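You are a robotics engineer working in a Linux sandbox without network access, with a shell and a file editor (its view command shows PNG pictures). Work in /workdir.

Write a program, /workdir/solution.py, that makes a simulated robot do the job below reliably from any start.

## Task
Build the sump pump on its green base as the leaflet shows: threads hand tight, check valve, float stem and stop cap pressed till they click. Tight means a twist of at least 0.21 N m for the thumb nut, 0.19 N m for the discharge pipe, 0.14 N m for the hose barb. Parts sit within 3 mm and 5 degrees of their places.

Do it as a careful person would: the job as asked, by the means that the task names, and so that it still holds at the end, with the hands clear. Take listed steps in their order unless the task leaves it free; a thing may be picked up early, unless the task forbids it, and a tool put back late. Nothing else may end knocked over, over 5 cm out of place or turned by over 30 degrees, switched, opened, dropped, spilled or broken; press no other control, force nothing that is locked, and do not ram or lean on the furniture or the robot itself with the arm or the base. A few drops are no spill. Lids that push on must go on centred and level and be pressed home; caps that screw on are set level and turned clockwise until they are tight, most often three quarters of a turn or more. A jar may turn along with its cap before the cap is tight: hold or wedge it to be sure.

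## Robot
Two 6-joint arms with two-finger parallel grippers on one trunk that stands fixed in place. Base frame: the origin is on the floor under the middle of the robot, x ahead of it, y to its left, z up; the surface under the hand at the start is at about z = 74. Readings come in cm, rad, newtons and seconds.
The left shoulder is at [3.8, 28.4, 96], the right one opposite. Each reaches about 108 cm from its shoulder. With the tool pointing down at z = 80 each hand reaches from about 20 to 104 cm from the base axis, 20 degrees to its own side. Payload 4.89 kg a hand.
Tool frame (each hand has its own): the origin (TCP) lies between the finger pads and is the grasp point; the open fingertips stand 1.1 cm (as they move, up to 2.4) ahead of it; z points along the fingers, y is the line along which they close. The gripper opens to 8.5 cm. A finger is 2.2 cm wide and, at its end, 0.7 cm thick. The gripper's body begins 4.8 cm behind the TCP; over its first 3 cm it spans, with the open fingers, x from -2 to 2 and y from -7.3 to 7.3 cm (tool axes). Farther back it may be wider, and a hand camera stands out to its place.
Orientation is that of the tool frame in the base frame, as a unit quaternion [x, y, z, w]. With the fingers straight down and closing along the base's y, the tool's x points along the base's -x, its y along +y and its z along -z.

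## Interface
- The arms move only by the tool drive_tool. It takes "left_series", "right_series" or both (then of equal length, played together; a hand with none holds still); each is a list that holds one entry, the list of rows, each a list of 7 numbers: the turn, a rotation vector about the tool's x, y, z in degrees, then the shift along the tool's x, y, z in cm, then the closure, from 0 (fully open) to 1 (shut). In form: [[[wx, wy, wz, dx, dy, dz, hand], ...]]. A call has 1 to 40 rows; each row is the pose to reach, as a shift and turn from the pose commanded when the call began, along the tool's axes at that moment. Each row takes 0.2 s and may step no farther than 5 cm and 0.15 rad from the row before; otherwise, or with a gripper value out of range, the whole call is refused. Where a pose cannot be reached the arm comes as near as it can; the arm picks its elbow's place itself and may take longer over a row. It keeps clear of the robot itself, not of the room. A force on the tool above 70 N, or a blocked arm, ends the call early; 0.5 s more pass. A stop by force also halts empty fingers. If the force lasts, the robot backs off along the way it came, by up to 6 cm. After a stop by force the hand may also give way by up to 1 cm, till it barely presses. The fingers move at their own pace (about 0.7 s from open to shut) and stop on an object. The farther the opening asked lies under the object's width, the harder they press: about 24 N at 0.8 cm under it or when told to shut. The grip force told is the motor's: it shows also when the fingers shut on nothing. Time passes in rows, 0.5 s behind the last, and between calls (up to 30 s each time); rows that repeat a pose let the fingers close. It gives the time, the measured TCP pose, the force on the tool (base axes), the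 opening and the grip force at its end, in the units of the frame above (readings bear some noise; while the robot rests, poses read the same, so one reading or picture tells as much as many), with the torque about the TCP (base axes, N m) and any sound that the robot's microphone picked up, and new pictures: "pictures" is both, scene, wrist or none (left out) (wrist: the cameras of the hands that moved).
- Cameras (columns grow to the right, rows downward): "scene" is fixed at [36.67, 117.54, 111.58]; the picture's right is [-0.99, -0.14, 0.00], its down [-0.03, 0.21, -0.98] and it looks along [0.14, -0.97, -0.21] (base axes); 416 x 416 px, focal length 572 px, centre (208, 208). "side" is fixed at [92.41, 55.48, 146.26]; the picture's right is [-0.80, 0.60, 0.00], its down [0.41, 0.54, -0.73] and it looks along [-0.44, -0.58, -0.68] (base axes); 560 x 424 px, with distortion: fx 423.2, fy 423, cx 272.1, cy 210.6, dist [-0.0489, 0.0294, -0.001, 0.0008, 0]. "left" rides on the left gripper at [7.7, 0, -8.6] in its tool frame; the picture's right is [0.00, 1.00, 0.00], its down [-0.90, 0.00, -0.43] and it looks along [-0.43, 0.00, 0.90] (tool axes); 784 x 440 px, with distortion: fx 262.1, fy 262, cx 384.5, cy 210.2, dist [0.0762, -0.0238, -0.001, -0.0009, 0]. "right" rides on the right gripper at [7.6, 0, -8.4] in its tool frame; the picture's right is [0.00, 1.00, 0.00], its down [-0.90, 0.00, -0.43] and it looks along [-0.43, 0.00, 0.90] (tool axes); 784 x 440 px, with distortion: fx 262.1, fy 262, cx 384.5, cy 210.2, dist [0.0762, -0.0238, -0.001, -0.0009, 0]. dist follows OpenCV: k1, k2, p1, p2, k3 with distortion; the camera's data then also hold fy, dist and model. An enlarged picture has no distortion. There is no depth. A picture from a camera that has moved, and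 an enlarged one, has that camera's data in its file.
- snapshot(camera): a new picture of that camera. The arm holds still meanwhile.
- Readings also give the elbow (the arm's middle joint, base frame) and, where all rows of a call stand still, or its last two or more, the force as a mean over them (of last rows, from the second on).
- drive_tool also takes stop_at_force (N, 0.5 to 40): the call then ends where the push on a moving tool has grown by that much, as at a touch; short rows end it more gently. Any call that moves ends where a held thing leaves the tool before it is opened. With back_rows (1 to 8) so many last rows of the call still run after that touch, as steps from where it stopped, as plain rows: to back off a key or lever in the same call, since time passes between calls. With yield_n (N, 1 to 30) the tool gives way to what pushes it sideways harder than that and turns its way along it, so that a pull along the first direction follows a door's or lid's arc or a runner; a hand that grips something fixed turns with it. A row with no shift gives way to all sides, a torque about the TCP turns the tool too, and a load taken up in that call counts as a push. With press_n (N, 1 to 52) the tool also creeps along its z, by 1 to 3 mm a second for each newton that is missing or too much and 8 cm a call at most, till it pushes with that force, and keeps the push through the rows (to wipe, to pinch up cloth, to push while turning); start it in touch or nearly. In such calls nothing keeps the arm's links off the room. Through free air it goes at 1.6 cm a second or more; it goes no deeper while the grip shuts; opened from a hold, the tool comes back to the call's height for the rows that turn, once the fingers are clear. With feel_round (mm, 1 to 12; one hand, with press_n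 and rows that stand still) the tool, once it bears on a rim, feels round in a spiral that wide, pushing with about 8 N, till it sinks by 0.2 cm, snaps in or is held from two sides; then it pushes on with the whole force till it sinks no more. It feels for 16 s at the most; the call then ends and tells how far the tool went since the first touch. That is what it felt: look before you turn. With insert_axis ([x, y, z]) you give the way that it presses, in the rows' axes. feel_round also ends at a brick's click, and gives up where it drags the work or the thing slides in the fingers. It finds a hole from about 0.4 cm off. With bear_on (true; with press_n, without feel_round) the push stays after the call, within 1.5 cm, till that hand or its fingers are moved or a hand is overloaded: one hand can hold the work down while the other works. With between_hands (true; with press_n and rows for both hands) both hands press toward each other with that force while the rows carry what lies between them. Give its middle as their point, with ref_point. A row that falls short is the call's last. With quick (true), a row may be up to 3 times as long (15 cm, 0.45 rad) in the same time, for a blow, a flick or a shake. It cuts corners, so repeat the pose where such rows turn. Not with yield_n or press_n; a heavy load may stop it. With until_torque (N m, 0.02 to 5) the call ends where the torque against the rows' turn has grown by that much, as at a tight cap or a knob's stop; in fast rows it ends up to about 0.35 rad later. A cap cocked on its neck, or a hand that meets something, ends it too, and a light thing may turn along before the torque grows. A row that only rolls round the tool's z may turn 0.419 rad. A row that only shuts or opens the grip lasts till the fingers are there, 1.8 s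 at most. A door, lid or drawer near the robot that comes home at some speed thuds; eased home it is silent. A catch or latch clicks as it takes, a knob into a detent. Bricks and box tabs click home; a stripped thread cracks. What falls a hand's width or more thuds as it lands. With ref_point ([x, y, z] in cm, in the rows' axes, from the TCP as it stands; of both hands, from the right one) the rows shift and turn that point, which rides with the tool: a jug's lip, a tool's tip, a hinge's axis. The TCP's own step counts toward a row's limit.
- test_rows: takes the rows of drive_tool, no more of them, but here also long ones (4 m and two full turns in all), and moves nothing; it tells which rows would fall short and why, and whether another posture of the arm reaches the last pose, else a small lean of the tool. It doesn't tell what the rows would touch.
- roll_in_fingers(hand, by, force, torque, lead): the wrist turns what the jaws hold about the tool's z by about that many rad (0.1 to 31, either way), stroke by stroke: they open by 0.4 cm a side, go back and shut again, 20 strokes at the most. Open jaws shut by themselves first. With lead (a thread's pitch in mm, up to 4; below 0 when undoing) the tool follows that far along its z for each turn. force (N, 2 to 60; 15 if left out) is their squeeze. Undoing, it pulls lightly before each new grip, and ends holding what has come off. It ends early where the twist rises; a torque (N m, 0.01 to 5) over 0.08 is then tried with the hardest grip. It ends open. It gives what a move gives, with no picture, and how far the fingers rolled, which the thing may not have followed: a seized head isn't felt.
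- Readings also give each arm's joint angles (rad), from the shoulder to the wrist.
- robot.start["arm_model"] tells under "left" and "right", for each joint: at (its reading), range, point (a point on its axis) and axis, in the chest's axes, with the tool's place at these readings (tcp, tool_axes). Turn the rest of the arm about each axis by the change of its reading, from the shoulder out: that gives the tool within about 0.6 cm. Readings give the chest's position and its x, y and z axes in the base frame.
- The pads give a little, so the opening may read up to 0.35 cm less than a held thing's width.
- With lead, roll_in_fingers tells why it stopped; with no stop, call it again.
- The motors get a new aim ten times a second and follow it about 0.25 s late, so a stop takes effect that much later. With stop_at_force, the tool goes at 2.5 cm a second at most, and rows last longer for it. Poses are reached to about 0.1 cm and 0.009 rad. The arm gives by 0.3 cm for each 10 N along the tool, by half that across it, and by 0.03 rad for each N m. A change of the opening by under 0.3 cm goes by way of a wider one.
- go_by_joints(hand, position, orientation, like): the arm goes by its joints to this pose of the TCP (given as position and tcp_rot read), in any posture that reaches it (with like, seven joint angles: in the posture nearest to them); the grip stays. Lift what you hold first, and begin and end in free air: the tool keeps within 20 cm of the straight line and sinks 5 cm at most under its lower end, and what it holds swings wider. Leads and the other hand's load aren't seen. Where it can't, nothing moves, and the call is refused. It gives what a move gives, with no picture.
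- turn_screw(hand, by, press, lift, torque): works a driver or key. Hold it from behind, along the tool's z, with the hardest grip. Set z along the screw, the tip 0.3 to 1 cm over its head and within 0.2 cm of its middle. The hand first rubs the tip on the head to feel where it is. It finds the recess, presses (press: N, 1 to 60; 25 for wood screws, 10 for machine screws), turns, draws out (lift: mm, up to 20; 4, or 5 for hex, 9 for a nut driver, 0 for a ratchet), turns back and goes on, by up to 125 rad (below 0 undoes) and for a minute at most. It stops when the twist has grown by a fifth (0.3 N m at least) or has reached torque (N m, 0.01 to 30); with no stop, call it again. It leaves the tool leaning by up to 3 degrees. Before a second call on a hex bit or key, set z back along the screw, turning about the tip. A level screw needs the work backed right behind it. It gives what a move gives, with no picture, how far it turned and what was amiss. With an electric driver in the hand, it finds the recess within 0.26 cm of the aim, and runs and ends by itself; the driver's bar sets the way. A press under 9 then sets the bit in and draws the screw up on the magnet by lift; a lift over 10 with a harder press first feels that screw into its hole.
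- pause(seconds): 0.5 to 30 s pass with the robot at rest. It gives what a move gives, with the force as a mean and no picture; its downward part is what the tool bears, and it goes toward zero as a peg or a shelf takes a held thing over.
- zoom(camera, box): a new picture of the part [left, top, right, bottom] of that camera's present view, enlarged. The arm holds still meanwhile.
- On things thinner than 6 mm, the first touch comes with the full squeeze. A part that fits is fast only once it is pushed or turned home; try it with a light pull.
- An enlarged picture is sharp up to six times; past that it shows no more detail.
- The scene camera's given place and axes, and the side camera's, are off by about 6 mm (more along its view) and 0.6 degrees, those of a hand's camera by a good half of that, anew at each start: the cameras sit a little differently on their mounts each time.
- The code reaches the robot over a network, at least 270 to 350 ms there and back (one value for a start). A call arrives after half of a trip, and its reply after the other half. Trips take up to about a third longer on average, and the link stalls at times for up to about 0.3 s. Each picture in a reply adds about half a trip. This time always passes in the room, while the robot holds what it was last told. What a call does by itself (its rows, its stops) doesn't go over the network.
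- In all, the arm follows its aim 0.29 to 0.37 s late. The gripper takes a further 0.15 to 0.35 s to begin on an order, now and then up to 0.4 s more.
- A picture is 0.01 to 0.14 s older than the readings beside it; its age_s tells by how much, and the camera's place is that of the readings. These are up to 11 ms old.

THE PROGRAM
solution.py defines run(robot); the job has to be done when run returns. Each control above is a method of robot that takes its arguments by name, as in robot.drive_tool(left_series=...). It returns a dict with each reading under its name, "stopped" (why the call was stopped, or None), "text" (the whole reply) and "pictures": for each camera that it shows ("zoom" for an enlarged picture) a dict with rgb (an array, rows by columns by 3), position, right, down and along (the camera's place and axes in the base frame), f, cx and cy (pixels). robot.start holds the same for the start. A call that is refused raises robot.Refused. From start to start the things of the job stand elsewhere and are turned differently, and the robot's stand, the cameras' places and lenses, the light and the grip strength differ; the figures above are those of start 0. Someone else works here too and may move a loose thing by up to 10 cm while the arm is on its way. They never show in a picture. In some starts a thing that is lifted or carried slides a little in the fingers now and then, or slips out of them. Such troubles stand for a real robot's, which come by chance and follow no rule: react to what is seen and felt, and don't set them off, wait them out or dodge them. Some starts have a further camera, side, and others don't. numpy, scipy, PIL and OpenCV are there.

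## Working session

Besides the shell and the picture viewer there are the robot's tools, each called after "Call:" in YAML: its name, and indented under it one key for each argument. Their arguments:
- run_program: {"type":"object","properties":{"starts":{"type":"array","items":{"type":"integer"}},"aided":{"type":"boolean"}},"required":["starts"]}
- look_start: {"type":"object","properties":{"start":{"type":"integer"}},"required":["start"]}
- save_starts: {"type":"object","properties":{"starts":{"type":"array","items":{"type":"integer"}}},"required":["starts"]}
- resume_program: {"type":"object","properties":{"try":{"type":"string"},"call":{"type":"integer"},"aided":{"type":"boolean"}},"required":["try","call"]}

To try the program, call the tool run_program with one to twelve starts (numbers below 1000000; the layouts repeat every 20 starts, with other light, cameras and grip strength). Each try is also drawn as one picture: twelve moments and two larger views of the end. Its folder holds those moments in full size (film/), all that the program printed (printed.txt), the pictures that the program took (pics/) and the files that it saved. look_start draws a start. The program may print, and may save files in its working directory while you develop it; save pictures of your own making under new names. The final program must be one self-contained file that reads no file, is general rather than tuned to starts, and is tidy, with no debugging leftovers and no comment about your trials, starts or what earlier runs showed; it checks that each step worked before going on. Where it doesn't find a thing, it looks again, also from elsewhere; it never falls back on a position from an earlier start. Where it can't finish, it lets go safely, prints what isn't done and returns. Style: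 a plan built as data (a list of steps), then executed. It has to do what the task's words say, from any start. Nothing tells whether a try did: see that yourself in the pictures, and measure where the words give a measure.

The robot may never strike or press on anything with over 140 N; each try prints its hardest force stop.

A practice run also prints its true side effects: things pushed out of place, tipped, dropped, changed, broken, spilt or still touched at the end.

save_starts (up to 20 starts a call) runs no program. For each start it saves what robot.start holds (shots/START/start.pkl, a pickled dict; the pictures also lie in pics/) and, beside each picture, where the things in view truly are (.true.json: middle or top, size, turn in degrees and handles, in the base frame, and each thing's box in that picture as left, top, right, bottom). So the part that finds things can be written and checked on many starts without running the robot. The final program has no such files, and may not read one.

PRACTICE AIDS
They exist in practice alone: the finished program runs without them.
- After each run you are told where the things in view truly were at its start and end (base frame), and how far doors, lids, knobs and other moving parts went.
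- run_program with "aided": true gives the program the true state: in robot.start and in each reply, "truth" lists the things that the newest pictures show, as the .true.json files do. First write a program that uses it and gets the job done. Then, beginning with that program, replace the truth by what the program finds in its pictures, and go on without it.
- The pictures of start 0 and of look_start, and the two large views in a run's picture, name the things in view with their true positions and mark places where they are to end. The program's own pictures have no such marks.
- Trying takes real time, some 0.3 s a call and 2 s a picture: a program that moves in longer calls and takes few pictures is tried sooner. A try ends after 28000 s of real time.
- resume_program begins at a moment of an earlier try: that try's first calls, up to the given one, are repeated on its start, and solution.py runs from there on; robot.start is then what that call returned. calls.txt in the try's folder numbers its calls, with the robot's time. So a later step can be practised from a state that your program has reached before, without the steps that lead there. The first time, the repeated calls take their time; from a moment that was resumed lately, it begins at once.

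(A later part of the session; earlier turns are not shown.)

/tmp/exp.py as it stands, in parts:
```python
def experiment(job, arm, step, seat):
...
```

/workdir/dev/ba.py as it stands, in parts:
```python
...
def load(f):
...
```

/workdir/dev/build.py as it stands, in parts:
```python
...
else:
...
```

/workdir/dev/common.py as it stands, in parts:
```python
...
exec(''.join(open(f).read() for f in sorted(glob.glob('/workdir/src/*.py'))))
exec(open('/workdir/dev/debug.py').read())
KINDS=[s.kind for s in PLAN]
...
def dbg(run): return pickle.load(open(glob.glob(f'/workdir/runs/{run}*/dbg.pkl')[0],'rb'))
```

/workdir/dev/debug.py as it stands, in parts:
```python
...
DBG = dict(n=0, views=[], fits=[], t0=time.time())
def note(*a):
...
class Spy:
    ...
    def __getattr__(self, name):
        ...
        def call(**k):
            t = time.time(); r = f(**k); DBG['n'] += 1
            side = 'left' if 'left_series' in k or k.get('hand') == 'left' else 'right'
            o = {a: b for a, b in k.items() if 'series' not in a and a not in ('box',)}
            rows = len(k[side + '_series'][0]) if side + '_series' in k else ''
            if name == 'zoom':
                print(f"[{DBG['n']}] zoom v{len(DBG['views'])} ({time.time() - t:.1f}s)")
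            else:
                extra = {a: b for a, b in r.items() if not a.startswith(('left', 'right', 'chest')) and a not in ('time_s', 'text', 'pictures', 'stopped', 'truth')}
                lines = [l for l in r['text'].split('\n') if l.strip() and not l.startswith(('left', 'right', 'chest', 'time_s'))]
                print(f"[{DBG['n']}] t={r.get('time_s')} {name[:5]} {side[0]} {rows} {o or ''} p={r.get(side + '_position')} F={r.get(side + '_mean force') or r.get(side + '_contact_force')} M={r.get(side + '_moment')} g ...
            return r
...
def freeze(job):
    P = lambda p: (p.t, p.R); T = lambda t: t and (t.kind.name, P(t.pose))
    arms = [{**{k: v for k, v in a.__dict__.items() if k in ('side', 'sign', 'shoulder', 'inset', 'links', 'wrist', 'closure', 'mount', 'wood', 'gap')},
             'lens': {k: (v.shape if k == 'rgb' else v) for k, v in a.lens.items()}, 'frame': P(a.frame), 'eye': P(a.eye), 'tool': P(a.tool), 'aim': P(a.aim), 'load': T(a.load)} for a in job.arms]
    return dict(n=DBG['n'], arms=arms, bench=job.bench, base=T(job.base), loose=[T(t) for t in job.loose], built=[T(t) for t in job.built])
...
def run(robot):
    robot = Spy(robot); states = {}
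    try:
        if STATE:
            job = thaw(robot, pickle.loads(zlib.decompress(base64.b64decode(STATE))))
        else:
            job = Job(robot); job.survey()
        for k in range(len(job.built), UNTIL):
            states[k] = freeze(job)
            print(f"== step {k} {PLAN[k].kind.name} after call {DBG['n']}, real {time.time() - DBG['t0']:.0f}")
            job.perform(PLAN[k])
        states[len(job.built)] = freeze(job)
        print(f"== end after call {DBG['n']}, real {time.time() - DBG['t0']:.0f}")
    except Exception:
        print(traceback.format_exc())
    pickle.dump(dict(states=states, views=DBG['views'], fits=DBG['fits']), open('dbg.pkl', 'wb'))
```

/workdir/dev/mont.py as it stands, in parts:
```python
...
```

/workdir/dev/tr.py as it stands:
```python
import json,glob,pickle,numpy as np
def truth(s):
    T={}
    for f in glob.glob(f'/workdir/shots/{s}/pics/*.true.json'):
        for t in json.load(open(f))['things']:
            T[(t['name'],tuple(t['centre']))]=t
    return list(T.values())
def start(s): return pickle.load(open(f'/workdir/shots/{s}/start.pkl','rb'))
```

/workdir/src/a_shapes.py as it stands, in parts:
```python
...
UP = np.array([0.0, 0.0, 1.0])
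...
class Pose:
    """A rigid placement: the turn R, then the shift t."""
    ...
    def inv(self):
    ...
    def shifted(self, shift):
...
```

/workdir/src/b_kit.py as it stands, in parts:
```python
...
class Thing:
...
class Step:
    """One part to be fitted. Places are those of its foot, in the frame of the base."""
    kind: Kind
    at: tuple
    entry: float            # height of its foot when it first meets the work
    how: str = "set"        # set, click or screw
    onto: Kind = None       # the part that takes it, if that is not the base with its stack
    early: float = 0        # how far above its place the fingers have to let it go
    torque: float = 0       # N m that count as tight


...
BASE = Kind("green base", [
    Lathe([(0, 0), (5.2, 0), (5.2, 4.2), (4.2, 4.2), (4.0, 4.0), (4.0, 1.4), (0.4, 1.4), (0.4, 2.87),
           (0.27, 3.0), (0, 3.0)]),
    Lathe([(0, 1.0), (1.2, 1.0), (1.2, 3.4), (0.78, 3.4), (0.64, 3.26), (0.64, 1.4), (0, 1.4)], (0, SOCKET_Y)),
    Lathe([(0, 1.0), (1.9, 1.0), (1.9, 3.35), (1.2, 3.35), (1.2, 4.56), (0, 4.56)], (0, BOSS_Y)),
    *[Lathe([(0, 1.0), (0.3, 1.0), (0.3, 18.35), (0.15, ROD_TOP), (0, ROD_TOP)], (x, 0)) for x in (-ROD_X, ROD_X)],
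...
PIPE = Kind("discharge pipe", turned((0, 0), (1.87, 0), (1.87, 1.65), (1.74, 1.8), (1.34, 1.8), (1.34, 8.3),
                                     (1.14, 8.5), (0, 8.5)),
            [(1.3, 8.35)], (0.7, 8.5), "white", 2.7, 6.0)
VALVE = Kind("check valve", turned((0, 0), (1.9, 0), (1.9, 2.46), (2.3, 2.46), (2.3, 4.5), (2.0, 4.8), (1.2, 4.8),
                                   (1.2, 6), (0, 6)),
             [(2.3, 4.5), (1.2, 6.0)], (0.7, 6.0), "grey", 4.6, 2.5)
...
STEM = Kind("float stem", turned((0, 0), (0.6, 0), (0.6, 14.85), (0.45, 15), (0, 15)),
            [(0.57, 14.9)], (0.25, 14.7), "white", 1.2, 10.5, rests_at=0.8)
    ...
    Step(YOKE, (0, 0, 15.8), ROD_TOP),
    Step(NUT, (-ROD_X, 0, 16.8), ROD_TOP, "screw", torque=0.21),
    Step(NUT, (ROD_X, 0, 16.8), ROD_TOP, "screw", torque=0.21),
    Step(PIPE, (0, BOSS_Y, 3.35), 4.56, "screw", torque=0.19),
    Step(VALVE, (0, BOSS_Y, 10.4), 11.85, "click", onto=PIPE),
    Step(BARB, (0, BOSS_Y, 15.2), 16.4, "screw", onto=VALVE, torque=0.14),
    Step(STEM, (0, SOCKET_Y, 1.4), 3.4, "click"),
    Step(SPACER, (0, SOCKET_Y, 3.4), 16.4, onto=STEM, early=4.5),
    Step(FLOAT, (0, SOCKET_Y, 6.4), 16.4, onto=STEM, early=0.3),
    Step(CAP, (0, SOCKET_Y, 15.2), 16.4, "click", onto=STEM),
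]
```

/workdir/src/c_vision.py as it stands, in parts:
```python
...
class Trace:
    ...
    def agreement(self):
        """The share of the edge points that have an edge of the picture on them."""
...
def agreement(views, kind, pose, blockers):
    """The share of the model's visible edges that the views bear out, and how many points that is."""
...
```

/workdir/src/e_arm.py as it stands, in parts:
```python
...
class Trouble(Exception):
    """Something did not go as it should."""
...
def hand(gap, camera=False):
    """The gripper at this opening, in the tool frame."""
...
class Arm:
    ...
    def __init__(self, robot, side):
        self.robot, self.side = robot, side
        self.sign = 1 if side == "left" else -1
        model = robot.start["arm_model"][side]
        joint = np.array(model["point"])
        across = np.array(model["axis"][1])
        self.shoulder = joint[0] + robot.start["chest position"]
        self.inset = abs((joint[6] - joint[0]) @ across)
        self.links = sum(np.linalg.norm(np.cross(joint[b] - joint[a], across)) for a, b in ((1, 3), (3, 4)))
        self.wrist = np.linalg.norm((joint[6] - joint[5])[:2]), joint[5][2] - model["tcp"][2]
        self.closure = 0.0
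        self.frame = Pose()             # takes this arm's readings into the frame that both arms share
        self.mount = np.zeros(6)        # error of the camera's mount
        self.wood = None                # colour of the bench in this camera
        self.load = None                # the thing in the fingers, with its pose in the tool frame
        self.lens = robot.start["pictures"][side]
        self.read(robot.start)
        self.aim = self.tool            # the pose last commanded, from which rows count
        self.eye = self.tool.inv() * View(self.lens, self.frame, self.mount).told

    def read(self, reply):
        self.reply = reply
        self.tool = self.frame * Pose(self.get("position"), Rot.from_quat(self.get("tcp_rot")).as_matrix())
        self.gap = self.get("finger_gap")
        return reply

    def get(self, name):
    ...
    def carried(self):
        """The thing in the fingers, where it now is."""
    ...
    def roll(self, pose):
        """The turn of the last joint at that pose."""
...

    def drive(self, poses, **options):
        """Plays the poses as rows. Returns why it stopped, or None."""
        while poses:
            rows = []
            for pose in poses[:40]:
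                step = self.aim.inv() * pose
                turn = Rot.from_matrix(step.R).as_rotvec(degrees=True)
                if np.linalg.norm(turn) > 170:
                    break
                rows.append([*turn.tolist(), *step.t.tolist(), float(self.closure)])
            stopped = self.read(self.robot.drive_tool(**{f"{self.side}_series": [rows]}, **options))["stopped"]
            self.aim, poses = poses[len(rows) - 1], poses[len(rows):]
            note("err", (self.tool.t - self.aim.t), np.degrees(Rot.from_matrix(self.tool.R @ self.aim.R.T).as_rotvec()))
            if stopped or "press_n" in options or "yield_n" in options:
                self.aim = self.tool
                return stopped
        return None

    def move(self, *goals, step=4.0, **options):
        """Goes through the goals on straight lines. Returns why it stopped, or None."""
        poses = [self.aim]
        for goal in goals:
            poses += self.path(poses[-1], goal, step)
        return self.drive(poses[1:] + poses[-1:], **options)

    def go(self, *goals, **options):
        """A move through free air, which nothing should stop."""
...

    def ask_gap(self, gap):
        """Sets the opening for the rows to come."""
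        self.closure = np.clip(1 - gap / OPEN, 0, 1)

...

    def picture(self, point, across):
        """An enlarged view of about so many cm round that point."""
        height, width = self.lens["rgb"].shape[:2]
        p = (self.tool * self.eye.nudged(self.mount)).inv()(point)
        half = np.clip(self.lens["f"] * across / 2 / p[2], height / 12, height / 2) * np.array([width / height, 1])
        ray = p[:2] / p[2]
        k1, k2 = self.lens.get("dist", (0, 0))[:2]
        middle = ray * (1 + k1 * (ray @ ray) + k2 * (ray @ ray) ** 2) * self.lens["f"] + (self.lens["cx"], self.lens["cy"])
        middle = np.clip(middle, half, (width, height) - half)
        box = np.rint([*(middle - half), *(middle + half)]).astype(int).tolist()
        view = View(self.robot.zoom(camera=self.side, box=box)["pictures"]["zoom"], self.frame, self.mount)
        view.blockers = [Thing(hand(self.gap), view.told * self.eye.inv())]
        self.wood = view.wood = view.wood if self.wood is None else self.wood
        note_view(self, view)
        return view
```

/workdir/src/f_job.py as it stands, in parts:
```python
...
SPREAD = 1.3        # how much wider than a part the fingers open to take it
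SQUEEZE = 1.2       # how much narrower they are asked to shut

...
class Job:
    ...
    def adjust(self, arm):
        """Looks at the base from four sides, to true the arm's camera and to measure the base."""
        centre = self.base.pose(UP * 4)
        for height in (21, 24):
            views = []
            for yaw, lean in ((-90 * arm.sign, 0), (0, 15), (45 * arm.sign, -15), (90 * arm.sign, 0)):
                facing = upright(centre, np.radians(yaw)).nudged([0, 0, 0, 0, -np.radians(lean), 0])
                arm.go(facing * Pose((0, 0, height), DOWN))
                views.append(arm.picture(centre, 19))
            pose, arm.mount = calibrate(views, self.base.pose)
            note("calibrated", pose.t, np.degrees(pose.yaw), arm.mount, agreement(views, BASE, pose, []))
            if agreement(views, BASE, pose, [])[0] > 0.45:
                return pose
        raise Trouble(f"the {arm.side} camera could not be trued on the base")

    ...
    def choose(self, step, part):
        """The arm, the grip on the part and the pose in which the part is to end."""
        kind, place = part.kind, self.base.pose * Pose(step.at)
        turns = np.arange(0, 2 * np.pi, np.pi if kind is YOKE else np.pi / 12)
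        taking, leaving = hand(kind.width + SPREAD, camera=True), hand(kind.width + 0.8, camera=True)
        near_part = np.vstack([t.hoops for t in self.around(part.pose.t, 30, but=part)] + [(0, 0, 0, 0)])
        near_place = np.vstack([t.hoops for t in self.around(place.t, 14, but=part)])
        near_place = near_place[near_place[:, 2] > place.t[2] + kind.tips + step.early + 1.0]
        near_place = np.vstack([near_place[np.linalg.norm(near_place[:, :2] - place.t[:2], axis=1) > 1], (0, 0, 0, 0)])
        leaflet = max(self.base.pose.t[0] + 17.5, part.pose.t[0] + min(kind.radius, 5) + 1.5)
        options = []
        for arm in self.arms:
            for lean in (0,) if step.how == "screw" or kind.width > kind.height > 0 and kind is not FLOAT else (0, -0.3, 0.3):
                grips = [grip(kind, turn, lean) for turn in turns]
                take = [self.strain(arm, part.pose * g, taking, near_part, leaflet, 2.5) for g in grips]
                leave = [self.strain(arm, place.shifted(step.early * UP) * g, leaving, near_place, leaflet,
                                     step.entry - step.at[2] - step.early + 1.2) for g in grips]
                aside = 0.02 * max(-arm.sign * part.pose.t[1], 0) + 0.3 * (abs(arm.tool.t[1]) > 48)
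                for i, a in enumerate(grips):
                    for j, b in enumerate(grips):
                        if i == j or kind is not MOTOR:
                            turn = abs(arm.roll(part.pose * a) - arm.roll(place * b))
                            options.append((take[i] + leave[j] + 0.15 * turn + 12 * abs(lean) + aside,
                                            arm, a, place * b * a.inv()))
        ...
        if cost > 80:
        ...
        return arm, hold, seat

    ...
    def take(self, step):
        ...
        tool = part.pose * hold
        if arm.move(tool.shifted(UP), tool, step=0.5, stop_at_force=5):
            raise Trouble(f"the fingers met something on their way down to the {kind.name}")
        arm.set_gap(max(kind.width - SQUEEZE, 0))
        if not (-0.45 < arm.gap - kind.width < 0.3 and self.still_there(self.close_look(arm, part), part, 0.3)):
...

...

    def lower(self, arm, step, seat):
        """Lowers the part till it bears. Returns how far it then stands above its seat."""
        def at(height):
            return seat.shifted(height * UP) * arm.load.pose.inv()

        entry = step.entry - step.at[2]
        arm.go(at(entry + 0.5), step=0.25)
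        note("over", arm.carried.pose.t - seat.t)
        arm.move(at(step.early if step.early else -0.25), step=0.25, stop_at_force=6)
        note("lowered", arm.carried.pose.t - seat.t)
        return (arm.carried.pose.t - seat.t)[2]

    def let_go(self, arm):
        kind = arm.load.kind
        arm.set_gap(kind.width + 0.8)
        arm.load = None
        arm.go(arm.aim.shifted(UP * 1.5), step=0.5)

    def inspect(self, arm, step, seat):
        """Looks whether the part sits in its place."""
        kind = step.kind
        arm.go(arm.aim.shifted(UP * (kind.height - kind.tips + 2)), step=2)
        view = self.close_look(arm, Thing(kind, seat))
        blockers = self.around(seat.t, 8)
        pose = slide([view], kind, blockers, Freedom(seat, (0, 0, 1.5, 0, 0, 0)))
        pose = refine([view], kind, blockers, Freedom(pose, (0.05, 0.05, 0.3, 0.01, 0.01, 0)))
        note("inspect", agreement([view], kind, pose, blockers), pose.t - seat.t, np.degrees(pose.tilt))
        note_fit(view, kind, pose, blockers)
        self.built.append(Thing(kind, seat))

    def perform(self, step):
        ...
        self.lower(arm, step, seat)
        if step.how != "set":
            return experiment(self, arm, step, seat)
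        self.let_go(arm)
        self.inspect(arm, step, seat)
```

Call:
resume_program:
  try: "013_start0"
  call: 97

```text
start 0: the program ran to its end; ended at 418 s after 95 calls; force stops 0; side effects: none; picture: runs/014_start0/film.png
truly, at the start (base frame, cm): thrust bush middle [67.7, 16.4, 74.4], turned -15.0 degrees; impeller middle [49.4, 16.8, 78.2], turned -104.0 degrees; inlet plate middle [63.1, 27.2, 75.3], turned -83.0 degrees; intake screen middle [48.6, 27.2, 75.4], turned -88.0 degrees; seal plate middle [77.2, 20.9, 75.4], turned -3.0 degrees; shaft seal middle [79.6, 5.6, 74.6], turned 17.0 degrees; pump motor middle [49.9, -13.0, 79.0], turned 177.0 degrees; pump yoke middle [46.2, 1.5, 74.5], turned -8.0 degrees; float spacer middle [54.3, -5.4, 75.5], turned -157.0 degrees; float middle [45.0, -26.3, 76.5], turned 81.0 degrees; thumb nut middle [54.6, 4.5, 74.7], turned -58.0 degrees; thumb nut middle [79.2, -0.7, 74.7], turned 118.0 degrees; discharge pipe middle [60.1, -19.5, 78.2], turned -71.0 degrees; check valve middle [53.0, -22.6, 77.0], turned -70.0 degrees; hose barb middle [76.0, -17.5, 76.5], turned 3.0 degrees; float stem middle [73.1, -25.0, 82.3], turned -74.0 degrees
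truly, at the end (base frame, cm): thrust bush middle [67.5, 0.4, 75.8], turned -44.0 degrees; impeller middle [67.5, 0.5, 80.4], turned -119.0 degrees; inlet plate middle [67.5, 0.6, 78.8], turned -113.0 degrees; intake screen middle [67.5, 0.5, 80.2], turned -105.0 degrees; seal plate middle [67.5, 0.5, 82.3], turned -20.0 degrees; shaft seal middle [67.5, 0.5, 82.9], turned -2.0 degrees; pump motor middle [67.5, 0.4, 87.3], turned 177.0 degrees; pump yoke middle [67.4, 0.5, 90.3], turned 90.0 degrees; float spacer middle [54.3, -5.4, 75.5], turned -157.0 degrees; float middle [45.0, -26.3, 76.5], turned 81.0 degrees; thumb nut middle [61.5, 0.5, 92.0], turned -59.0 degrees; thumb nut middle [79.2, -0.7, 74.7], turned 118.0 degrees; discharge pipe middle [60.1, -19.5, 78.2], turned -71.0 degrees; check valve middle [53.0, -22.6, 77.0], turned -70.0 degrees; hose barb middle [76.0, -17.5, 76.5], turned 3.0 degrees; float stem middle [73.1, -25.0, 82.3], turned -74.0 degrees
.01, -0.02] gap=2.87/23.1    (3.1s)
    err [ 0.01 -0.   -0.05] [0.13 0.27 0.23]
    over [-0.01  0.    2.15]
[189] t=395.1 drive l 11 {'stop_at_force': 6} p=[61.21, 0.49, 94.98] F=[0.2, -0.2, 1.5] M=[-0.02, 0.0, 0.01] gap=2.87/23.0 STOP stopped in row 6 (left hand): the force on the tool changed by as much as was asked; the commanded pose now lies on the row's line, as far along as the tool got {'stopped in row 6 (left hand)': "the force on the tool changed by as much as was asked; the commanded pose now lies on the row's line, as far along as the tool got"} ["stopped in row 6 (left hand): the force on the tool changed by as much as was asked; the commanded pose now lies on the row's line, as far along as the tool got"] (3.7s)
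    err [-0.04  0.08  1.79] [0.16 0.04 0.23]
    lowered [-0.05  0.08  1.54]
[190] t=397.0 drive l 5 {'press_n': 8} p=[61.29, 0.49, 94.96] F=[-1.86, 0.76, 6.69] M=[0.01, -0.02, 0.01] gap=2.87/23.3   [] (5.9s)
    err [ 0.08  0.   -0.02] [-0.1  -0.13  0.  ]
    foot [0.04 0.08 1.52]
[191] t=417.6 roll_ l  {'hand': 'left', 'by': 6.28, 'force': 20, 'torque': 0.28, 'lead': 1.0} p=[61.54, 0.49, 93.71] F=[0.18, -0.08, -0.03] M=[0.01, 0.0, 0.02] gap=4.41/0.1  {'fingers rolled': 6.283, 'strokes': 3} ['fingers rolled: 6.283', 'strokes: 3'] (43.5s)
time_s: 417.6
left_position: [61.54, 0.49, 93.71]
left_tcp_rot: [0.991, 0.135, -0.011, -0.003]
left_contact_force: [-0.2, 0.2, 0.2]
left_mean force: [0.18, -0.08, -0.03]
left_moment: [0.01, 0.0, 0.02]
left_finger_gap: 4.41
left_finger_force: 0.1
left_joint angles: [0.445, 0.545, 0.0, 1.4, 1.922, 1.562, -2.426]
left_elbow: [25.62, 31.83, 132.51]
right_position: [45.0, -51.94, 110.21]
right_tcp_rot: [0.005, 1.0, -0.003, 0.001]
right_contact_force: [-1.2, -0.8, 0.2]
right_mean force: [-0.05, 0.01, 0.18]
right_moment: [0.01, -0.02, -0.01]
right_finger_gap: 8.52
right_finger_force: 0.0
right_joint angles: [-0.586, -0.269, 0.0, 1.906, 1.642, 1.574, -0.576]
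right_elbow: [-3.09, -35.52, 136.99]
chest position: [0.01, 0.01, 95.98]
chest axes: [[1.0, 0.0, 0.0], [0.0, 1.0, 0.0], [0.0, 0.0, 1.0]]
fingers rolled: 6.283
strokes: 3
    foot [-0.2  -0.25  0.28]
[192] zoom v33 (1.4s)
    seen [-0.   0.   0.7]
Traceback (most recent call last):
  File "solution.py", line 1080, in run
    job.perform(PLAN[k])
    ~~~~~~~~~~~^^^^^^^^^
  File "solution.py", line 1014, in perform
    return experiment(self, arm, step, seat)
  File "solution.py", line 1096, in experiment
    raise Trouble('end')
<run_path>.Trouble: end
```

```bash
cd /workdir; python3 - <<'E'
s=open('dev/debug.py').read()
s=s.replace("not a.startswith(('left', 'right', 'chest'))","not a.startswith(('left', 'right', 'chest', 'stopped'))").replace("not l.startswith(('left', 'right', 'chest', 'time_s'))","not l.startswith(('left', 'right', 'chest', 'time_s', 'stopped'))")
s=s.replace("{'STOP ' + str(r['stopped']) if r['stopped'] else ''} {extra or ''} {lines if DBG.get('text') or extra or len(lines) > 1 else ''}","{'STOP ' + str(r['stopped']).replace('the force on the tool changed by as much as was asked', 'force').replace('the commanded pose now lies on the row', '').replace('s line, as far along as the tool got', '') if r['stopped'] else ''} {lines or ''}")
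s=s.replace("traceback.format_exc()","traceback.format_exc()[-600:]")
open('dev/debug.py','w').write(s)
E
grep -v zoom runs/014_start0/printed.txt | sed -E 's/ M=\[[^]]*\]//; s/STOP.*/STOP/' | cut -c1-130 | head -215 | awk '/^\[/{printf "\n%s %s %s %s %s",$1,$3,$5,($0~/STOP/?"STOP":""),"";next} /^ *err/{printf "%s",$0;next} {printf "\n%s",$0}'; python3 dev/show.py 014 9-33 5 0.55
```

```text
== step 4 seal plate after call 97, real 167
    choose left 0.39 take -15.0 leave -45.0 lean 0.0 slack 18.5 17.6
[98] drive 9      err [0.05 0.18 0.37] [ 0.1  -0.13 -0.29]
    look seal plate 0.79 [ 0.01 -0.15  0.  ]
[100] drive 6      err [ 0.16 -0.1   0.35] [ 0.21 -0.14 -0.29]
    look seal plate 0.73 [ 0.05 -0.04  0.  ]
[102] drive 9      err [ 0.19 -0.15  0.31] [ 0.21 -0.14 -0.29]
[103] drive 2      err [ 0.19 -0.15  0.32] [ 0.21 -0.14 -0.29]
[104] drive 2      err [ 0.19 -0.15  0.32] [ 0.21 -0.14 -0.29]
    TROUBLE the fingers did not shut on the seal plate
    choose left 0.39 take -15.0 leave -45.0 lean 0.0 slack 18.4 17.6
[105] drive 8      err [ 0.25 -0.31  0.21] [ 0.21 -0.14 -0.29]
    look seal plate 0.07 [ 0.02 -0.09  0.  ]
[107] drive 13      err [-0.02 -0.37  0.25] [ 0.32  0.   -0.16]
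    found seal plate 0.69 [70.28 19.34 73.82]
    TROUBLE the seal plate was not where it had been
    choose left 0.39 take -30.0 leave -45.0 lean 0.0 slack 24.6 17.6
[109] drive 11      err [ 0.13 -0.24  0.39] [ 0.17  0.19 -0.38]
    look seal plate 0.8 [-0.    0.02  0.  ]
[111] drive 6      err [ 0.1  -0.26  0.31] [ 0.2   0.3  -0.49]
    look seal plate 0.79 [ 0.04 -0.05  0.  ]
[113] drive 9      err [ 0.08 -0.04  0.24] [ 0.2   0.3  -0.49]
[114] drive 2      err [ 0.08 -0.04  0.25] [ 0.2   0.3  -0.49]
    look seal plate 0.75 [ 0.   -0.04  0.  ]
    held [ 0.04 -0.04  0.25]
[116] drive 12      err [ 0.02 -0.2   0.32] [ 0.33  0.01 -0.49]
    in hand 0.3 0.81 moved [0.05 0.01 0.14] [ 0.02  0.51 -0.  ]
[118] drive 9      err [0.01 0.06 0.26] [ 0.27  0.3  -0.49]
    in hand 0.49 0.83 moved [-0.03 -0.   -0.06] [-0.06 -0.11 -0.  ]
    seat 0.65 342 [ 0.02 -0.01  0.  ]
[120] drive 6      err [-0.07 -0.09  0.22] [ 0.23  0.19 -0.49]
    over [-0.08 -0.07  4.42]
[121] drive 19      err [-0.02 -0.05  0.31] [ 0.08  0.13 -0.49]
    lowered [-0.03 -0.04  0.06]
[122] drive 2      err [-0.03 -0.09  0.23] [ 0.08  0.13 -0.49]
[123] drive 4      err [-0.07  0.03  0.14] [ 0.15 -0.02 -0.49]
[124] drive 3      err [0.12 0.04 0.02] [ 0.08  0.13 -0.49]
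    inspect (0.86, 542.0) [-0.06 -0.01  0.01] 0.42
== step 5 shaft seal after call 125, real 237
    choose left 0.67 take -135.0 leave -150.0 lean 0.0 slack 10.7 17.4
[126] drive 17      err [ 0.15 -0.06  0.32] [ 0.17  0.19 -0.08]
    look shaft seal 0.59 [-0.14 -0.15  0.  ]
[128] drive 6      err [-0.02 -0.2   0.33] [ 0.17  0.19 -0.08]
    look shaft seal 0.94 [-0.09 -0.08  0.  ]
[130] drive 8      err [-0.02 -0.11  0.2 ] [ 0.17  0.19 -0.08]
[131] drive 2      err [-0.02 -0.1   0.19] [ 0.27  0.24 -0.59]
    look shaft seal 0.62 [-0.07  0.05  0.  ]
    held [ 0.06 -0.12  0.19]
[133] drive 11      err [-0.2  -0.14  0.08] [ 0.23 -0.01 -0.2 ]
    in hand 0.87 0.85 moved [ 0.06 -0.01 -0.11] [0.02 0.91 0.  ]
[135] drive 9      err [ 0.06 -0.24  0.23] [ 0.29 -0.23 -0.2 ]
    in hand 0.66 0.82 moved [-0.03 -0.   -0.01] [ 0.05  2.84 -0.  ]
    seat 0.78 300 [-0.07 -0.08  0.  ]
[137] drive 6      err [-0.01 -0.1   0.25] [ 0.09 -0.03 -0.21]
    over [-0.01 -0.1   2.95]
[138] drive 9      err [-0.03 -0.06  0.3 ] [ 0.17  0.11 -0.21]
    lowered [-0.04 -0.05  1.1 ]
[139] drive 2      err [-0.03 -0.06  0.3 ] [ 0.09 -0.03 -0.21]
[140] drive 4      err [-0.01 -0.07  0.26] [ 0.09 -0.03 -0.21]
[141] drive 3      err [ 0.04 -0.05  0.32] [ 0.09 -0.03 -0.21]
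    inspect (0.96, 178.0) [-0.01  0.04 -0.19] 0.06
== step 6 pump motor after call 142, real 278
    choose left 0.35 take -30.0 leave -30.0 lean 0.0 slack 21.3 15.6
[143] drive 20      err [-0.08  0.04  0.19] [ 0.39  0.13 -0.27]
    look pump motor 0.85 [-0.15  0.13  0.  ]
[145] drive 4      err [-0.16  0.06  0.14] [ 0.39  0.13 -0.38]
    look pump motor 0.74 [ 0.03 -0.03  0.  ]
[147] drive 11      err [-0.21  0.01  0.28] [ 0.39  0.13 -0.38]
[148] drive 2      err [-0.19  0.04  0.3 ] [ 0.36  0.02 -0.38]
    look pump motor 0.53 [ 0.01 -0.07  0.  ]
    held [-0.26 -0.05  0.3 ]
[150] drive 13      err [ 0.19 -0.34  0.2 ] [ 0.03  0.11 -0.33]
    in hand 0.64 0.82 moved [-0.01  0.02 -0.07] [-0.16 -0.49  0.  ]
[152] drive 9      err [-0.11 -0.11  0.04] [-0.05  0.19 -0.34]
    in hand 0.77 0.79 moved [-0.02  0.01 -0.01] [-0.1  -0.13  0.  ]
    seat 0.67 358 [-0.04 -0.05  0.  ]
[154] drive 6      err [-0.01 -0.06  0.23] [-0.05  0.19 -0.34]
    over [-0.04 -0.07  3.13]
[155] drive 14 STOP     err [ 0.01 -0.1   0.32] [ 0.04  0.05 -0.23]
    lowered [ 0.   -0.09  0.07]
[156] drive 2      err [ 0.   -0.01  0.  ] [0. 0. 0.]
[157] drive 4      err [0.01 0.07 0.04] [0. 0. 0.]
[158] drive 4      err [ 0.05  0.06 -0.13] [0. 0. 0.]
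    inspect (0.8, 510.0) [ 0.02 -0.05  0.05] 0.28
== step 7 pump yoke after call 159, real 325
    choose left 0.41 take -98.0 leave 0.0 lean 0.0 slack 36.0 15.7
[160] drive 12      err [ 0.04 -0.03  0.21] [-0.06  0.25 -0.11]
    look pump yoke 0.93 [-0.08  0.1   0.  ]
[162] drive 6      err [-0.15 -0.01  0.15] [-0.06  0.25 -0.13]
    look pump yoke 0.92 [-0.04 -0.06  0.  ]
[164] drive 8      err [-0.09 -0.01  0.05] [-0.06  0.25 -0.04]
[165] drive 2      err [-0.08 -0.01  0.07] [-0.06  0.25 -0.04]
    look pump yoke 0.78 [-0.21 -0.01  0.  ]
    held [-0.01 -0.12  0.07]
[167] drive 21      err [-0.01  0.06  0.02] [-0.22 -0.02 -0.31]
    in hand 0.36 0.89 moved [ 0.1   0.16 -0.14] [-0.06 -0.15 -0.  ]
[169] drive 3      err [ 0.03 -0.14  0.  ] [-0.05 -0.28 -0.31]
    in hand 0.74 0.88 moved [-0.03  0.01  0.05] [-0.01  0.4   0.  ]
    seat 0.66 152 [-0.02 -0.03  0.  ]
[171] drive 6      err [-0.05 -0.11  0.  ] [-0.05 -0.28 -0.31]
    over [-0.04 -0.12  3.2 ]
[172] drive 15      err [-0.1  -0.    0.38] [ 0.06 -0.17 -0.31]
    lowered [-0.09 -0.    0.13]
[173] drive 2      err [-0.1  -0.    0.38] [-0.05 -0.17 -0.31]
[174] drive 4      err [-0.02  0.1   0.1 ] [-0.05 -0.17 -0.31]
[175] drive 3      err [-0.06  0.1   0.06] [-0.05 -0.17 -0.31]
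    inspect (0.83, 253.0) [-0.01  0.02 -0.02] 0.27
== step 8 thumb nut after call 176, real 364
    choose left 1.66 take 15.0 leave 15.0 lean 0.0 slack 31.6 19.9
[177] drive 6      err [ 0.15 -0.3  -0.05] [-0.24  0.08  0.17]
    look thumb nut 0.64 [-0.02  0.02  0.  ]
[179] drive 6      err [-0.19 -0.11  0.12] [-0.   -0.    0.06]
    look thumb nut 0.78 [0.07 0.01 0.  ]
[181] drive 9      err [ 0.04  0.02 -0.1 ] [-0.   -0.    0.06]
[182] drive 2      err [ 0.03  0.02 -0.08] [-0.   -0.    0.06]
    look thumb nut 0.75 [-0.01  0.05  0.  ]
    held [ 0.03  0.03 -0.08]
[184] drive 9      err [-0.17 -0.14 -0.16] [ 0.    0.   -0.33]
    in hand 0.59 0.8 moved [-0.22  0.07  0.21] [-0.05 -0.88 -0.  ]
[186] drive 3      err [-0.05 -0.01 -0.21] [0.14 0.19 0.23]
    in hand 0.55 0.77 moved [-0.08  0.   -0.  ] [-0.01  0.08  0.  ]
    seat 0.67 442 [0.03 0.02 0.  ]
[188] drive 6      err [ 0.01 -0.   -0.05] [0.13 0.27 0.23]
    over [-0.01  0.    2.15]
[189] drive 11 STOP     err [-0.04  0.08  1.79] [0.16 0.04 0.23]
    lowered [-0.05  0.08  1.54]
[190] drive 5      err [ 0.08  0.   -0.02] [-0.1  -0.13  0.  ]
    foot [0.04 0.08 1.52]
[191] roll_ {'hand':  
time_s: 417.6
left_position: [61.54, 0.49, 93.71]
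left_tcp_rot: [0.991, 0.135, -0.011, -0.003]
left_contact_force: [-0.2, 0.2, 0.2]
left_mean force: [0.18, -0.08, -0.03]
left_moment: [0.01, 0.0, 0.02]
left_finger_gap: 4.41
left_finger_force: 0.1
left_joint angles: [0.445, 0.545, 0.0, 1.4, 1.922, 1.562, -2.426]
left_elbow: [25.62, 31.83, 132.51]
right_position: [45.0, -51.94, 110.21]
right_tcp_rot: [0.005, 1.0, -0.003, 0.001]
right_contact_force: [-1.2, -0.8, 0.2]
right_mean force: [-0.05, 0.01, 0.18]
right_moment: [0.01, -0.02, -0.01]
right_finger_gap: 8.52
right_finger_force: 0.0
right_joint angles: [-0.586, -0.269, 0.0, 1.906, 1.642, 1.574, -0.576]
right_elbow: [-3.09, -35.52, 136.99]
chest position: [0.01, 0.01, 95.98]
chest axes: [[1.0, 0.0, 0.0], [0.0, 1.0, 0.0], [0.0, 0.0, 1.0]]
fingers rolled: 6.283
strokes: 3
    foot [-0.2  -0.25  0.28]
    seen [-0.   0.   0.7]
Traceback (most recent call last):
```

View /tmp/a.png

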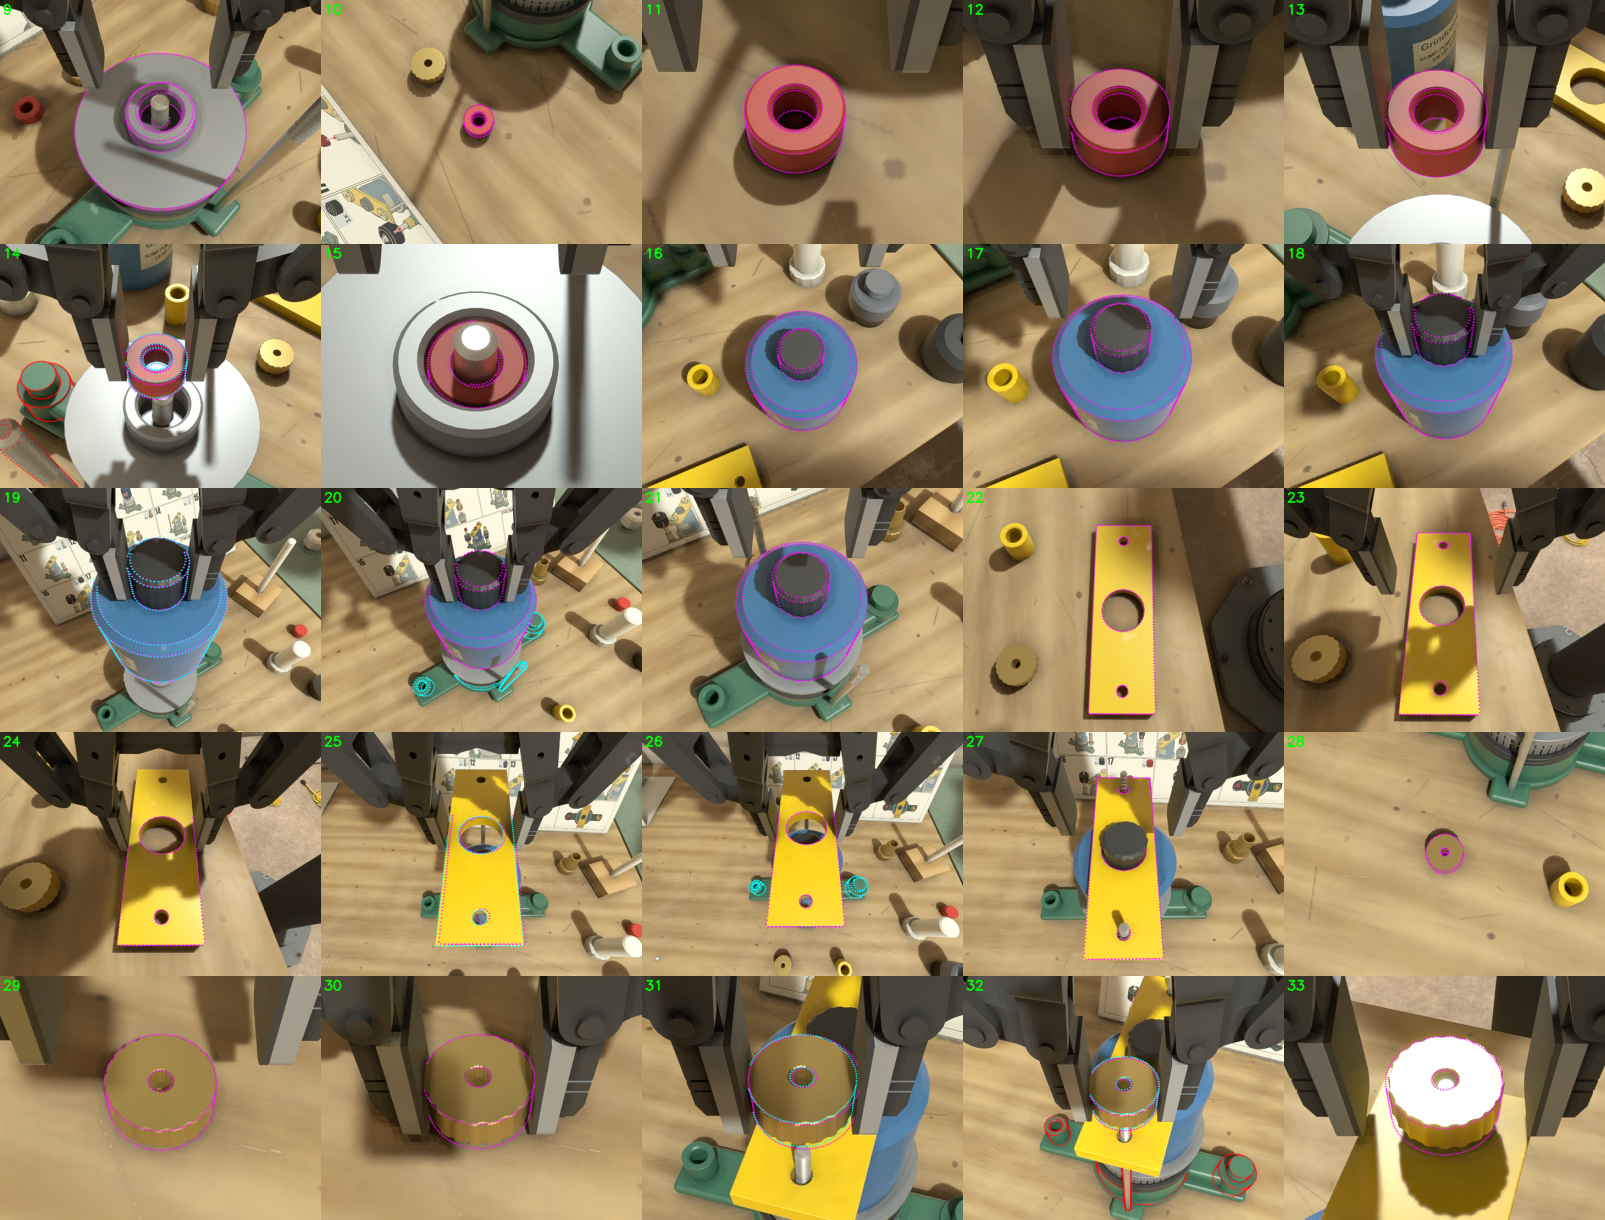

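```bash
cd /workdir; cat > /tmp/v.py <<'E'
exec(open('/workdir/dev/common.py').read())
import re,json
D=dbg('014'); L=open('/workdir/runs/014_start0/printed.txt').read()
P={int(m[1]):np.array(eval(m[2])) for m in re.finditer(r'\[(\d+)\] t=.*? p=(\[.*?\])',L)}
for i,v in enumerate(D['views']):
    t=Pose(*v['told'])*Pose(*v['eye']).inv()
    print(i,v['call'],t.t-P[v['call']-1],end=' | ')
print(); print(open(sorted(glob.glob('/workdir/runs/014_start0/pics/*.json'))[-1]).read()[:700])
E
python3 /tmp/v.py; tail -5 runs/014_start0/calls.txt
```

```text
0 99 [-0.06 -0.02 -0.01] | 1 101 [-0.05  0.01 -0.02] | 2 106 [-0.04 -0.03  0.  ] | 3 108 [-0.15 -0.04 -0.02] | 4 110 [-0.07  0.   -0.01] | 5 112 [-0.07 -0.02 -0.  ] | 6 115 [-0.07 -0.05 -0.04] | 7 117 [-0.09 -0.01 -0.05] | 8 119 [-0.07 -0.03  0.  ] | 9 125 [-0.09 -0.03 -0.03] | 10 127 [-0.18  0.07 -0.03] | 11 129 [-0.18  0.08  0.  ] | 12 132 [-0.19  0.07 -0.01] | 13 134 [-0.18  0.1  -0.03] | 14 136 [-0.18  0.09  0.01] | 15 142 [-0.16  0.07 -0.  ] | 16 144 [-0.07 -0.02 -0.04] | 17 146 [-0.08 -0.02 -0.  ] | 18 149 [-0.05 -0.04 -0.01] | 19 151 [-0.1  -0.01  0.01] | 20 153 [-0.09 -0.    0.02] | 21 159 [-0.05 -0.01  0.  ] | 22 161 [-0.12  0.05 -0.03] | 23 163 [-0.18  0.02 -0.03] | 24 166 [-0.16  0.   -0.04] | 25 168 [-0.07  0.01  0.04] | 26 170 [-0.03  0.02  0.01] | 27 176 [-0.03  0.02 -0.03] | 28 178 [-0.01  0.03 -0.02] | 29 180 [-0.    0.04 -0.02] | 30 183 [-0.05 -0.02 -0.02] | 31 185 [-0.05  0.06 -0.02] | 32 187 [ 0.    0.04 -0.  ] | 33 192 [-0.19  0.13  0.  ] | 
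{"position": [69.02, 2.61, 102.13], "right": [0.268, -0.9634, -0.0087], "down": [-0.8597, -0.2433, 0.4492], "along": [-0.4349, -0.1128, -0.8934], "f": 851.5, "cx": 369.7, "cy": 46.2, "age_s": 0.04}
188 393.1 s drive_tool
189 395.1 s drive_tool
190 397.0 s drive_tool
191 417.6 s roll_in_fingers
192 417.9 s zoom
```

```bash
cd /workdir; python3 - <<'E'
s=open('src/e_arm.py').read()
s=s.replace('''        self.mount = np.zeros(6)        # error''','''        self.bias = np.zeros(3)         # by how much the tool's place as the camera has it differs from the reading
        self.mount = np.zeros(6)        # error''')
s=s.replace('''        self.tool = self.frame * Pose(self.get("position"), Rot.from_quat(self.get("tcp_rot")).as_matrix())
''','''        self.tool = self.frame * Pose(self.get("position") + self.bias, Rot.from_quat(self.get("tcp_rot")).as_matrix())
''')
i=s.index('    def drive('); j=s.index('    def move(')
s=s[:i]+'''    def drive(self, poses, **options):
        """Plays the poses as rows. Returns why it stopped, or None."""
        while poses:
            rows = []
            for pose in poses[:40]:
                step = self.aim.inv() * pose
                turn = Rot.from_matrix(step.R).as_rotvec(degrees=True)
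                if np.linalg.norm(turn) > 170:
                    break
                rows.append([*turn.tolist(), *step.t.tolist(), float(self.closure)])
            played, poses = [self.aim] + poses[:len(rows)], poses[len(rows):]
            stopped = self.read(self.robot.drive_tool(**{f"{self.side}_series": [rows]}, **options))["stopped"]
            self.aim = played[-1]
            note("err", (self.tool.t - self.aim.t), np.degrees(Rot.from_matrix(self.tool.R @ self.aim.R.T).as_rotvec()))
            if stopped or "press_n" in options:
                self.aim = Pose(self.tool.t, min(played, key=lambda p: np.linalg.norm(p.t - self.tool.t)).R)
                return stopped
        return None

'''+s[j:]
s=s.replace('''    def ask_gap(''','''    def settle(self, goal):
        """Goes slowly to a goal close by, and corrects what the arm misses it by."""
        self.go(goal, step=0.5)
        for share in (0.8, 0.5, 0.3):
            miss = self.tool.t - goal.t
            if np.linalg.norm(miss[:2]) < 0.07 and abs(miss[2]) < 0.12:
                break
            self.aim = self.aim.shifted(share * miss)
            self.go(goal)

    def ask_gap(''')
s=s.replace('''        view.blockers = [Thing(hand(self.gap), view.told * self.eye.inv())]
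''','''        view.read_tool, self.tool = self.tool.shifted(-self.bias), view.told * self.eye.inv()
        self.bias = self.tool.t - view.read_tool.t
        view.blockers = [Thing(hand(self.gap), self.tool)]
''')
s=s.replace('''    def picture(self''','''    def true_eye(self, views):
        """Finds the camera's place on the hand from views with the hand turned in several ways."""
        turns = np.vstack([np.c_[view.read_tool.R, np.eye(3)] for view in views] + [0.3 * np.eye(6)[2]])
        misses = np.concatenate([view.told.t - view.read_tool(self.eye.t) for view in views] + [[0]])
        change, bias = np.linalg.lstsq(turns, misses, rcond=None)[0].reshape(2, 3)
        note("eye", change, bias, misses - turns @ np.r_[change, bias])
        self.eye, self.bias, self.aim = self.eye.shifted(change), bias, self.aim.shifted(bias)
        self.read(self.reply)

    def picture(self''')
open('src/e_arm.py','w').write(s)

s=open('src/f_job.py').read()
s=s.replace('''            if agreement(views, BASE, pose, [])[0] > 0.45:
''','''            if agreement(views, BASE, pose, [])[0] > 0.45:
                arm.true_eye(views)
''')
s=s.replace('''                aside = 0.02''','''                if step.how == "screw":
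                    leave = [max(leave[j - k] for k in range(STROKE + 1))
                             + 200 * max(STROKE * turns[1] - 2.7 - arm.roll(place * g), 0) for j, g in enumerate(grips)]
                aside = 0.02''')
s=s.replace('''SQUEEZE = 1.2''','''STROKE = 9          # a stroke of the wrist on a thread, in steps of 15 degrees
SQUEEZE = 1.2''')
s=s.replace('''        if arm.move(tool.shifted(UP), tool, step=0.5, stop_at_force=5):
            raise Trouble(f"the fingers met something on their way down to the {kind.name}")
''','''        if arm.move(tool.shifted(UP), tool.shifted(0.2 * UP), step=0.5, stop_at_force=5):
            raise Trouble(f"the fingers met something on their way down to the {kind.name}")
        arm.aim = arm.aim.shifted(0.6 * (arm.tool.t - arm.aim.t))
        arm.move(tool, stop_at_force=5)
''')
i=s.index('    def lower('); j=s.index('    def let_go')
s=s[:i]+'''    def lower(self, arm, step, seat):
        """Lowers the part till it bears where it should."""
        def at(height):
            return seat.shifted(height * UP) * arm.load.pose.inv()

        arm.settle(at(step.entry - step.at[2] + 0.5))
        note("over", arm.carried.pose.t - seat.t)
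        arm.move(at(step.early if step.early else -0.3), step=0.25, stop_at_force=8)
        note("lowered", arm.carried.pose.t - seat.t)
        if (arm.carried.pose.t - seat.t)[2] > step.early + step.catch + 0.3:
            arm.drive([arm.aim] * 3, press_n=12, feel_round=3)
            note("felt", arm.carried.pose.t - seat.t)

    def screw(self, arm, step, seat):
        for _ in range(6):
            arm.read(self.robot.roll_in_fingers(hand=arm.side, by=4 * np.pi, force=20, torque=1.3 * step.torque, lead=1.5))
            arm.aim = arm.tool
            note("rolled", arm.carried.pose.t - seat.t)
            if arm.get("finger_gap") and arm.reply["fingers rolled"] < 12.4:
                break

    def click(self, arm, step, seat):
        for force in (20, 35):
            arm.drive([arm.aim] * 8, press_n=force)
            note("pressed", arm.carried.pose.t - seat.t)
            if "click" in arm.reply["text"]:
                break

'''+s[j:]
s=s.replace('''        if step.how != "set":
            return experiment(self, arm, step, seat)
''','''        if step.how == "screw":
            self.screw(arm, step, seat)
        if step.how == "click":
            self.click(arm, step, seat)
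''')
open('src/f_job.py','w').write(s)
s=open('src/b_kit.py').read()
s=s.replace('''    torque: float = 0 ''','''    catch: float = 0        # how far above its place its thread or its catch begins
    torque: float = 0 ''')
s=s.replace('"screw", torque=0.21','"screw", catch=0.6, torque=0.21').replace('"screw", torque=0.19','"screw", catch=0.8, torque=0.19').replace('onto=VALVE, torque','onto=VALVE, catch=0.8, torque').replace('"click", onto=PIPE','"click", onto=PIPE, catch=0.5').replace('3.4, "click")','3.4, "click", catch=0.5)').replace('"click", onto=STEM','"click", onto=STEM, catch=0.5')
open('src/b_kit.py','w').write(s)
s=open('dev/debug.py').read()
s=s.replace("'mount', 'wood', 'gap')","'mount', 'wood', 'gap', 'bias')")
open('dev/debug.py','w').write(s)
E
python3 dev/build.py
```

```text
(no output)
```

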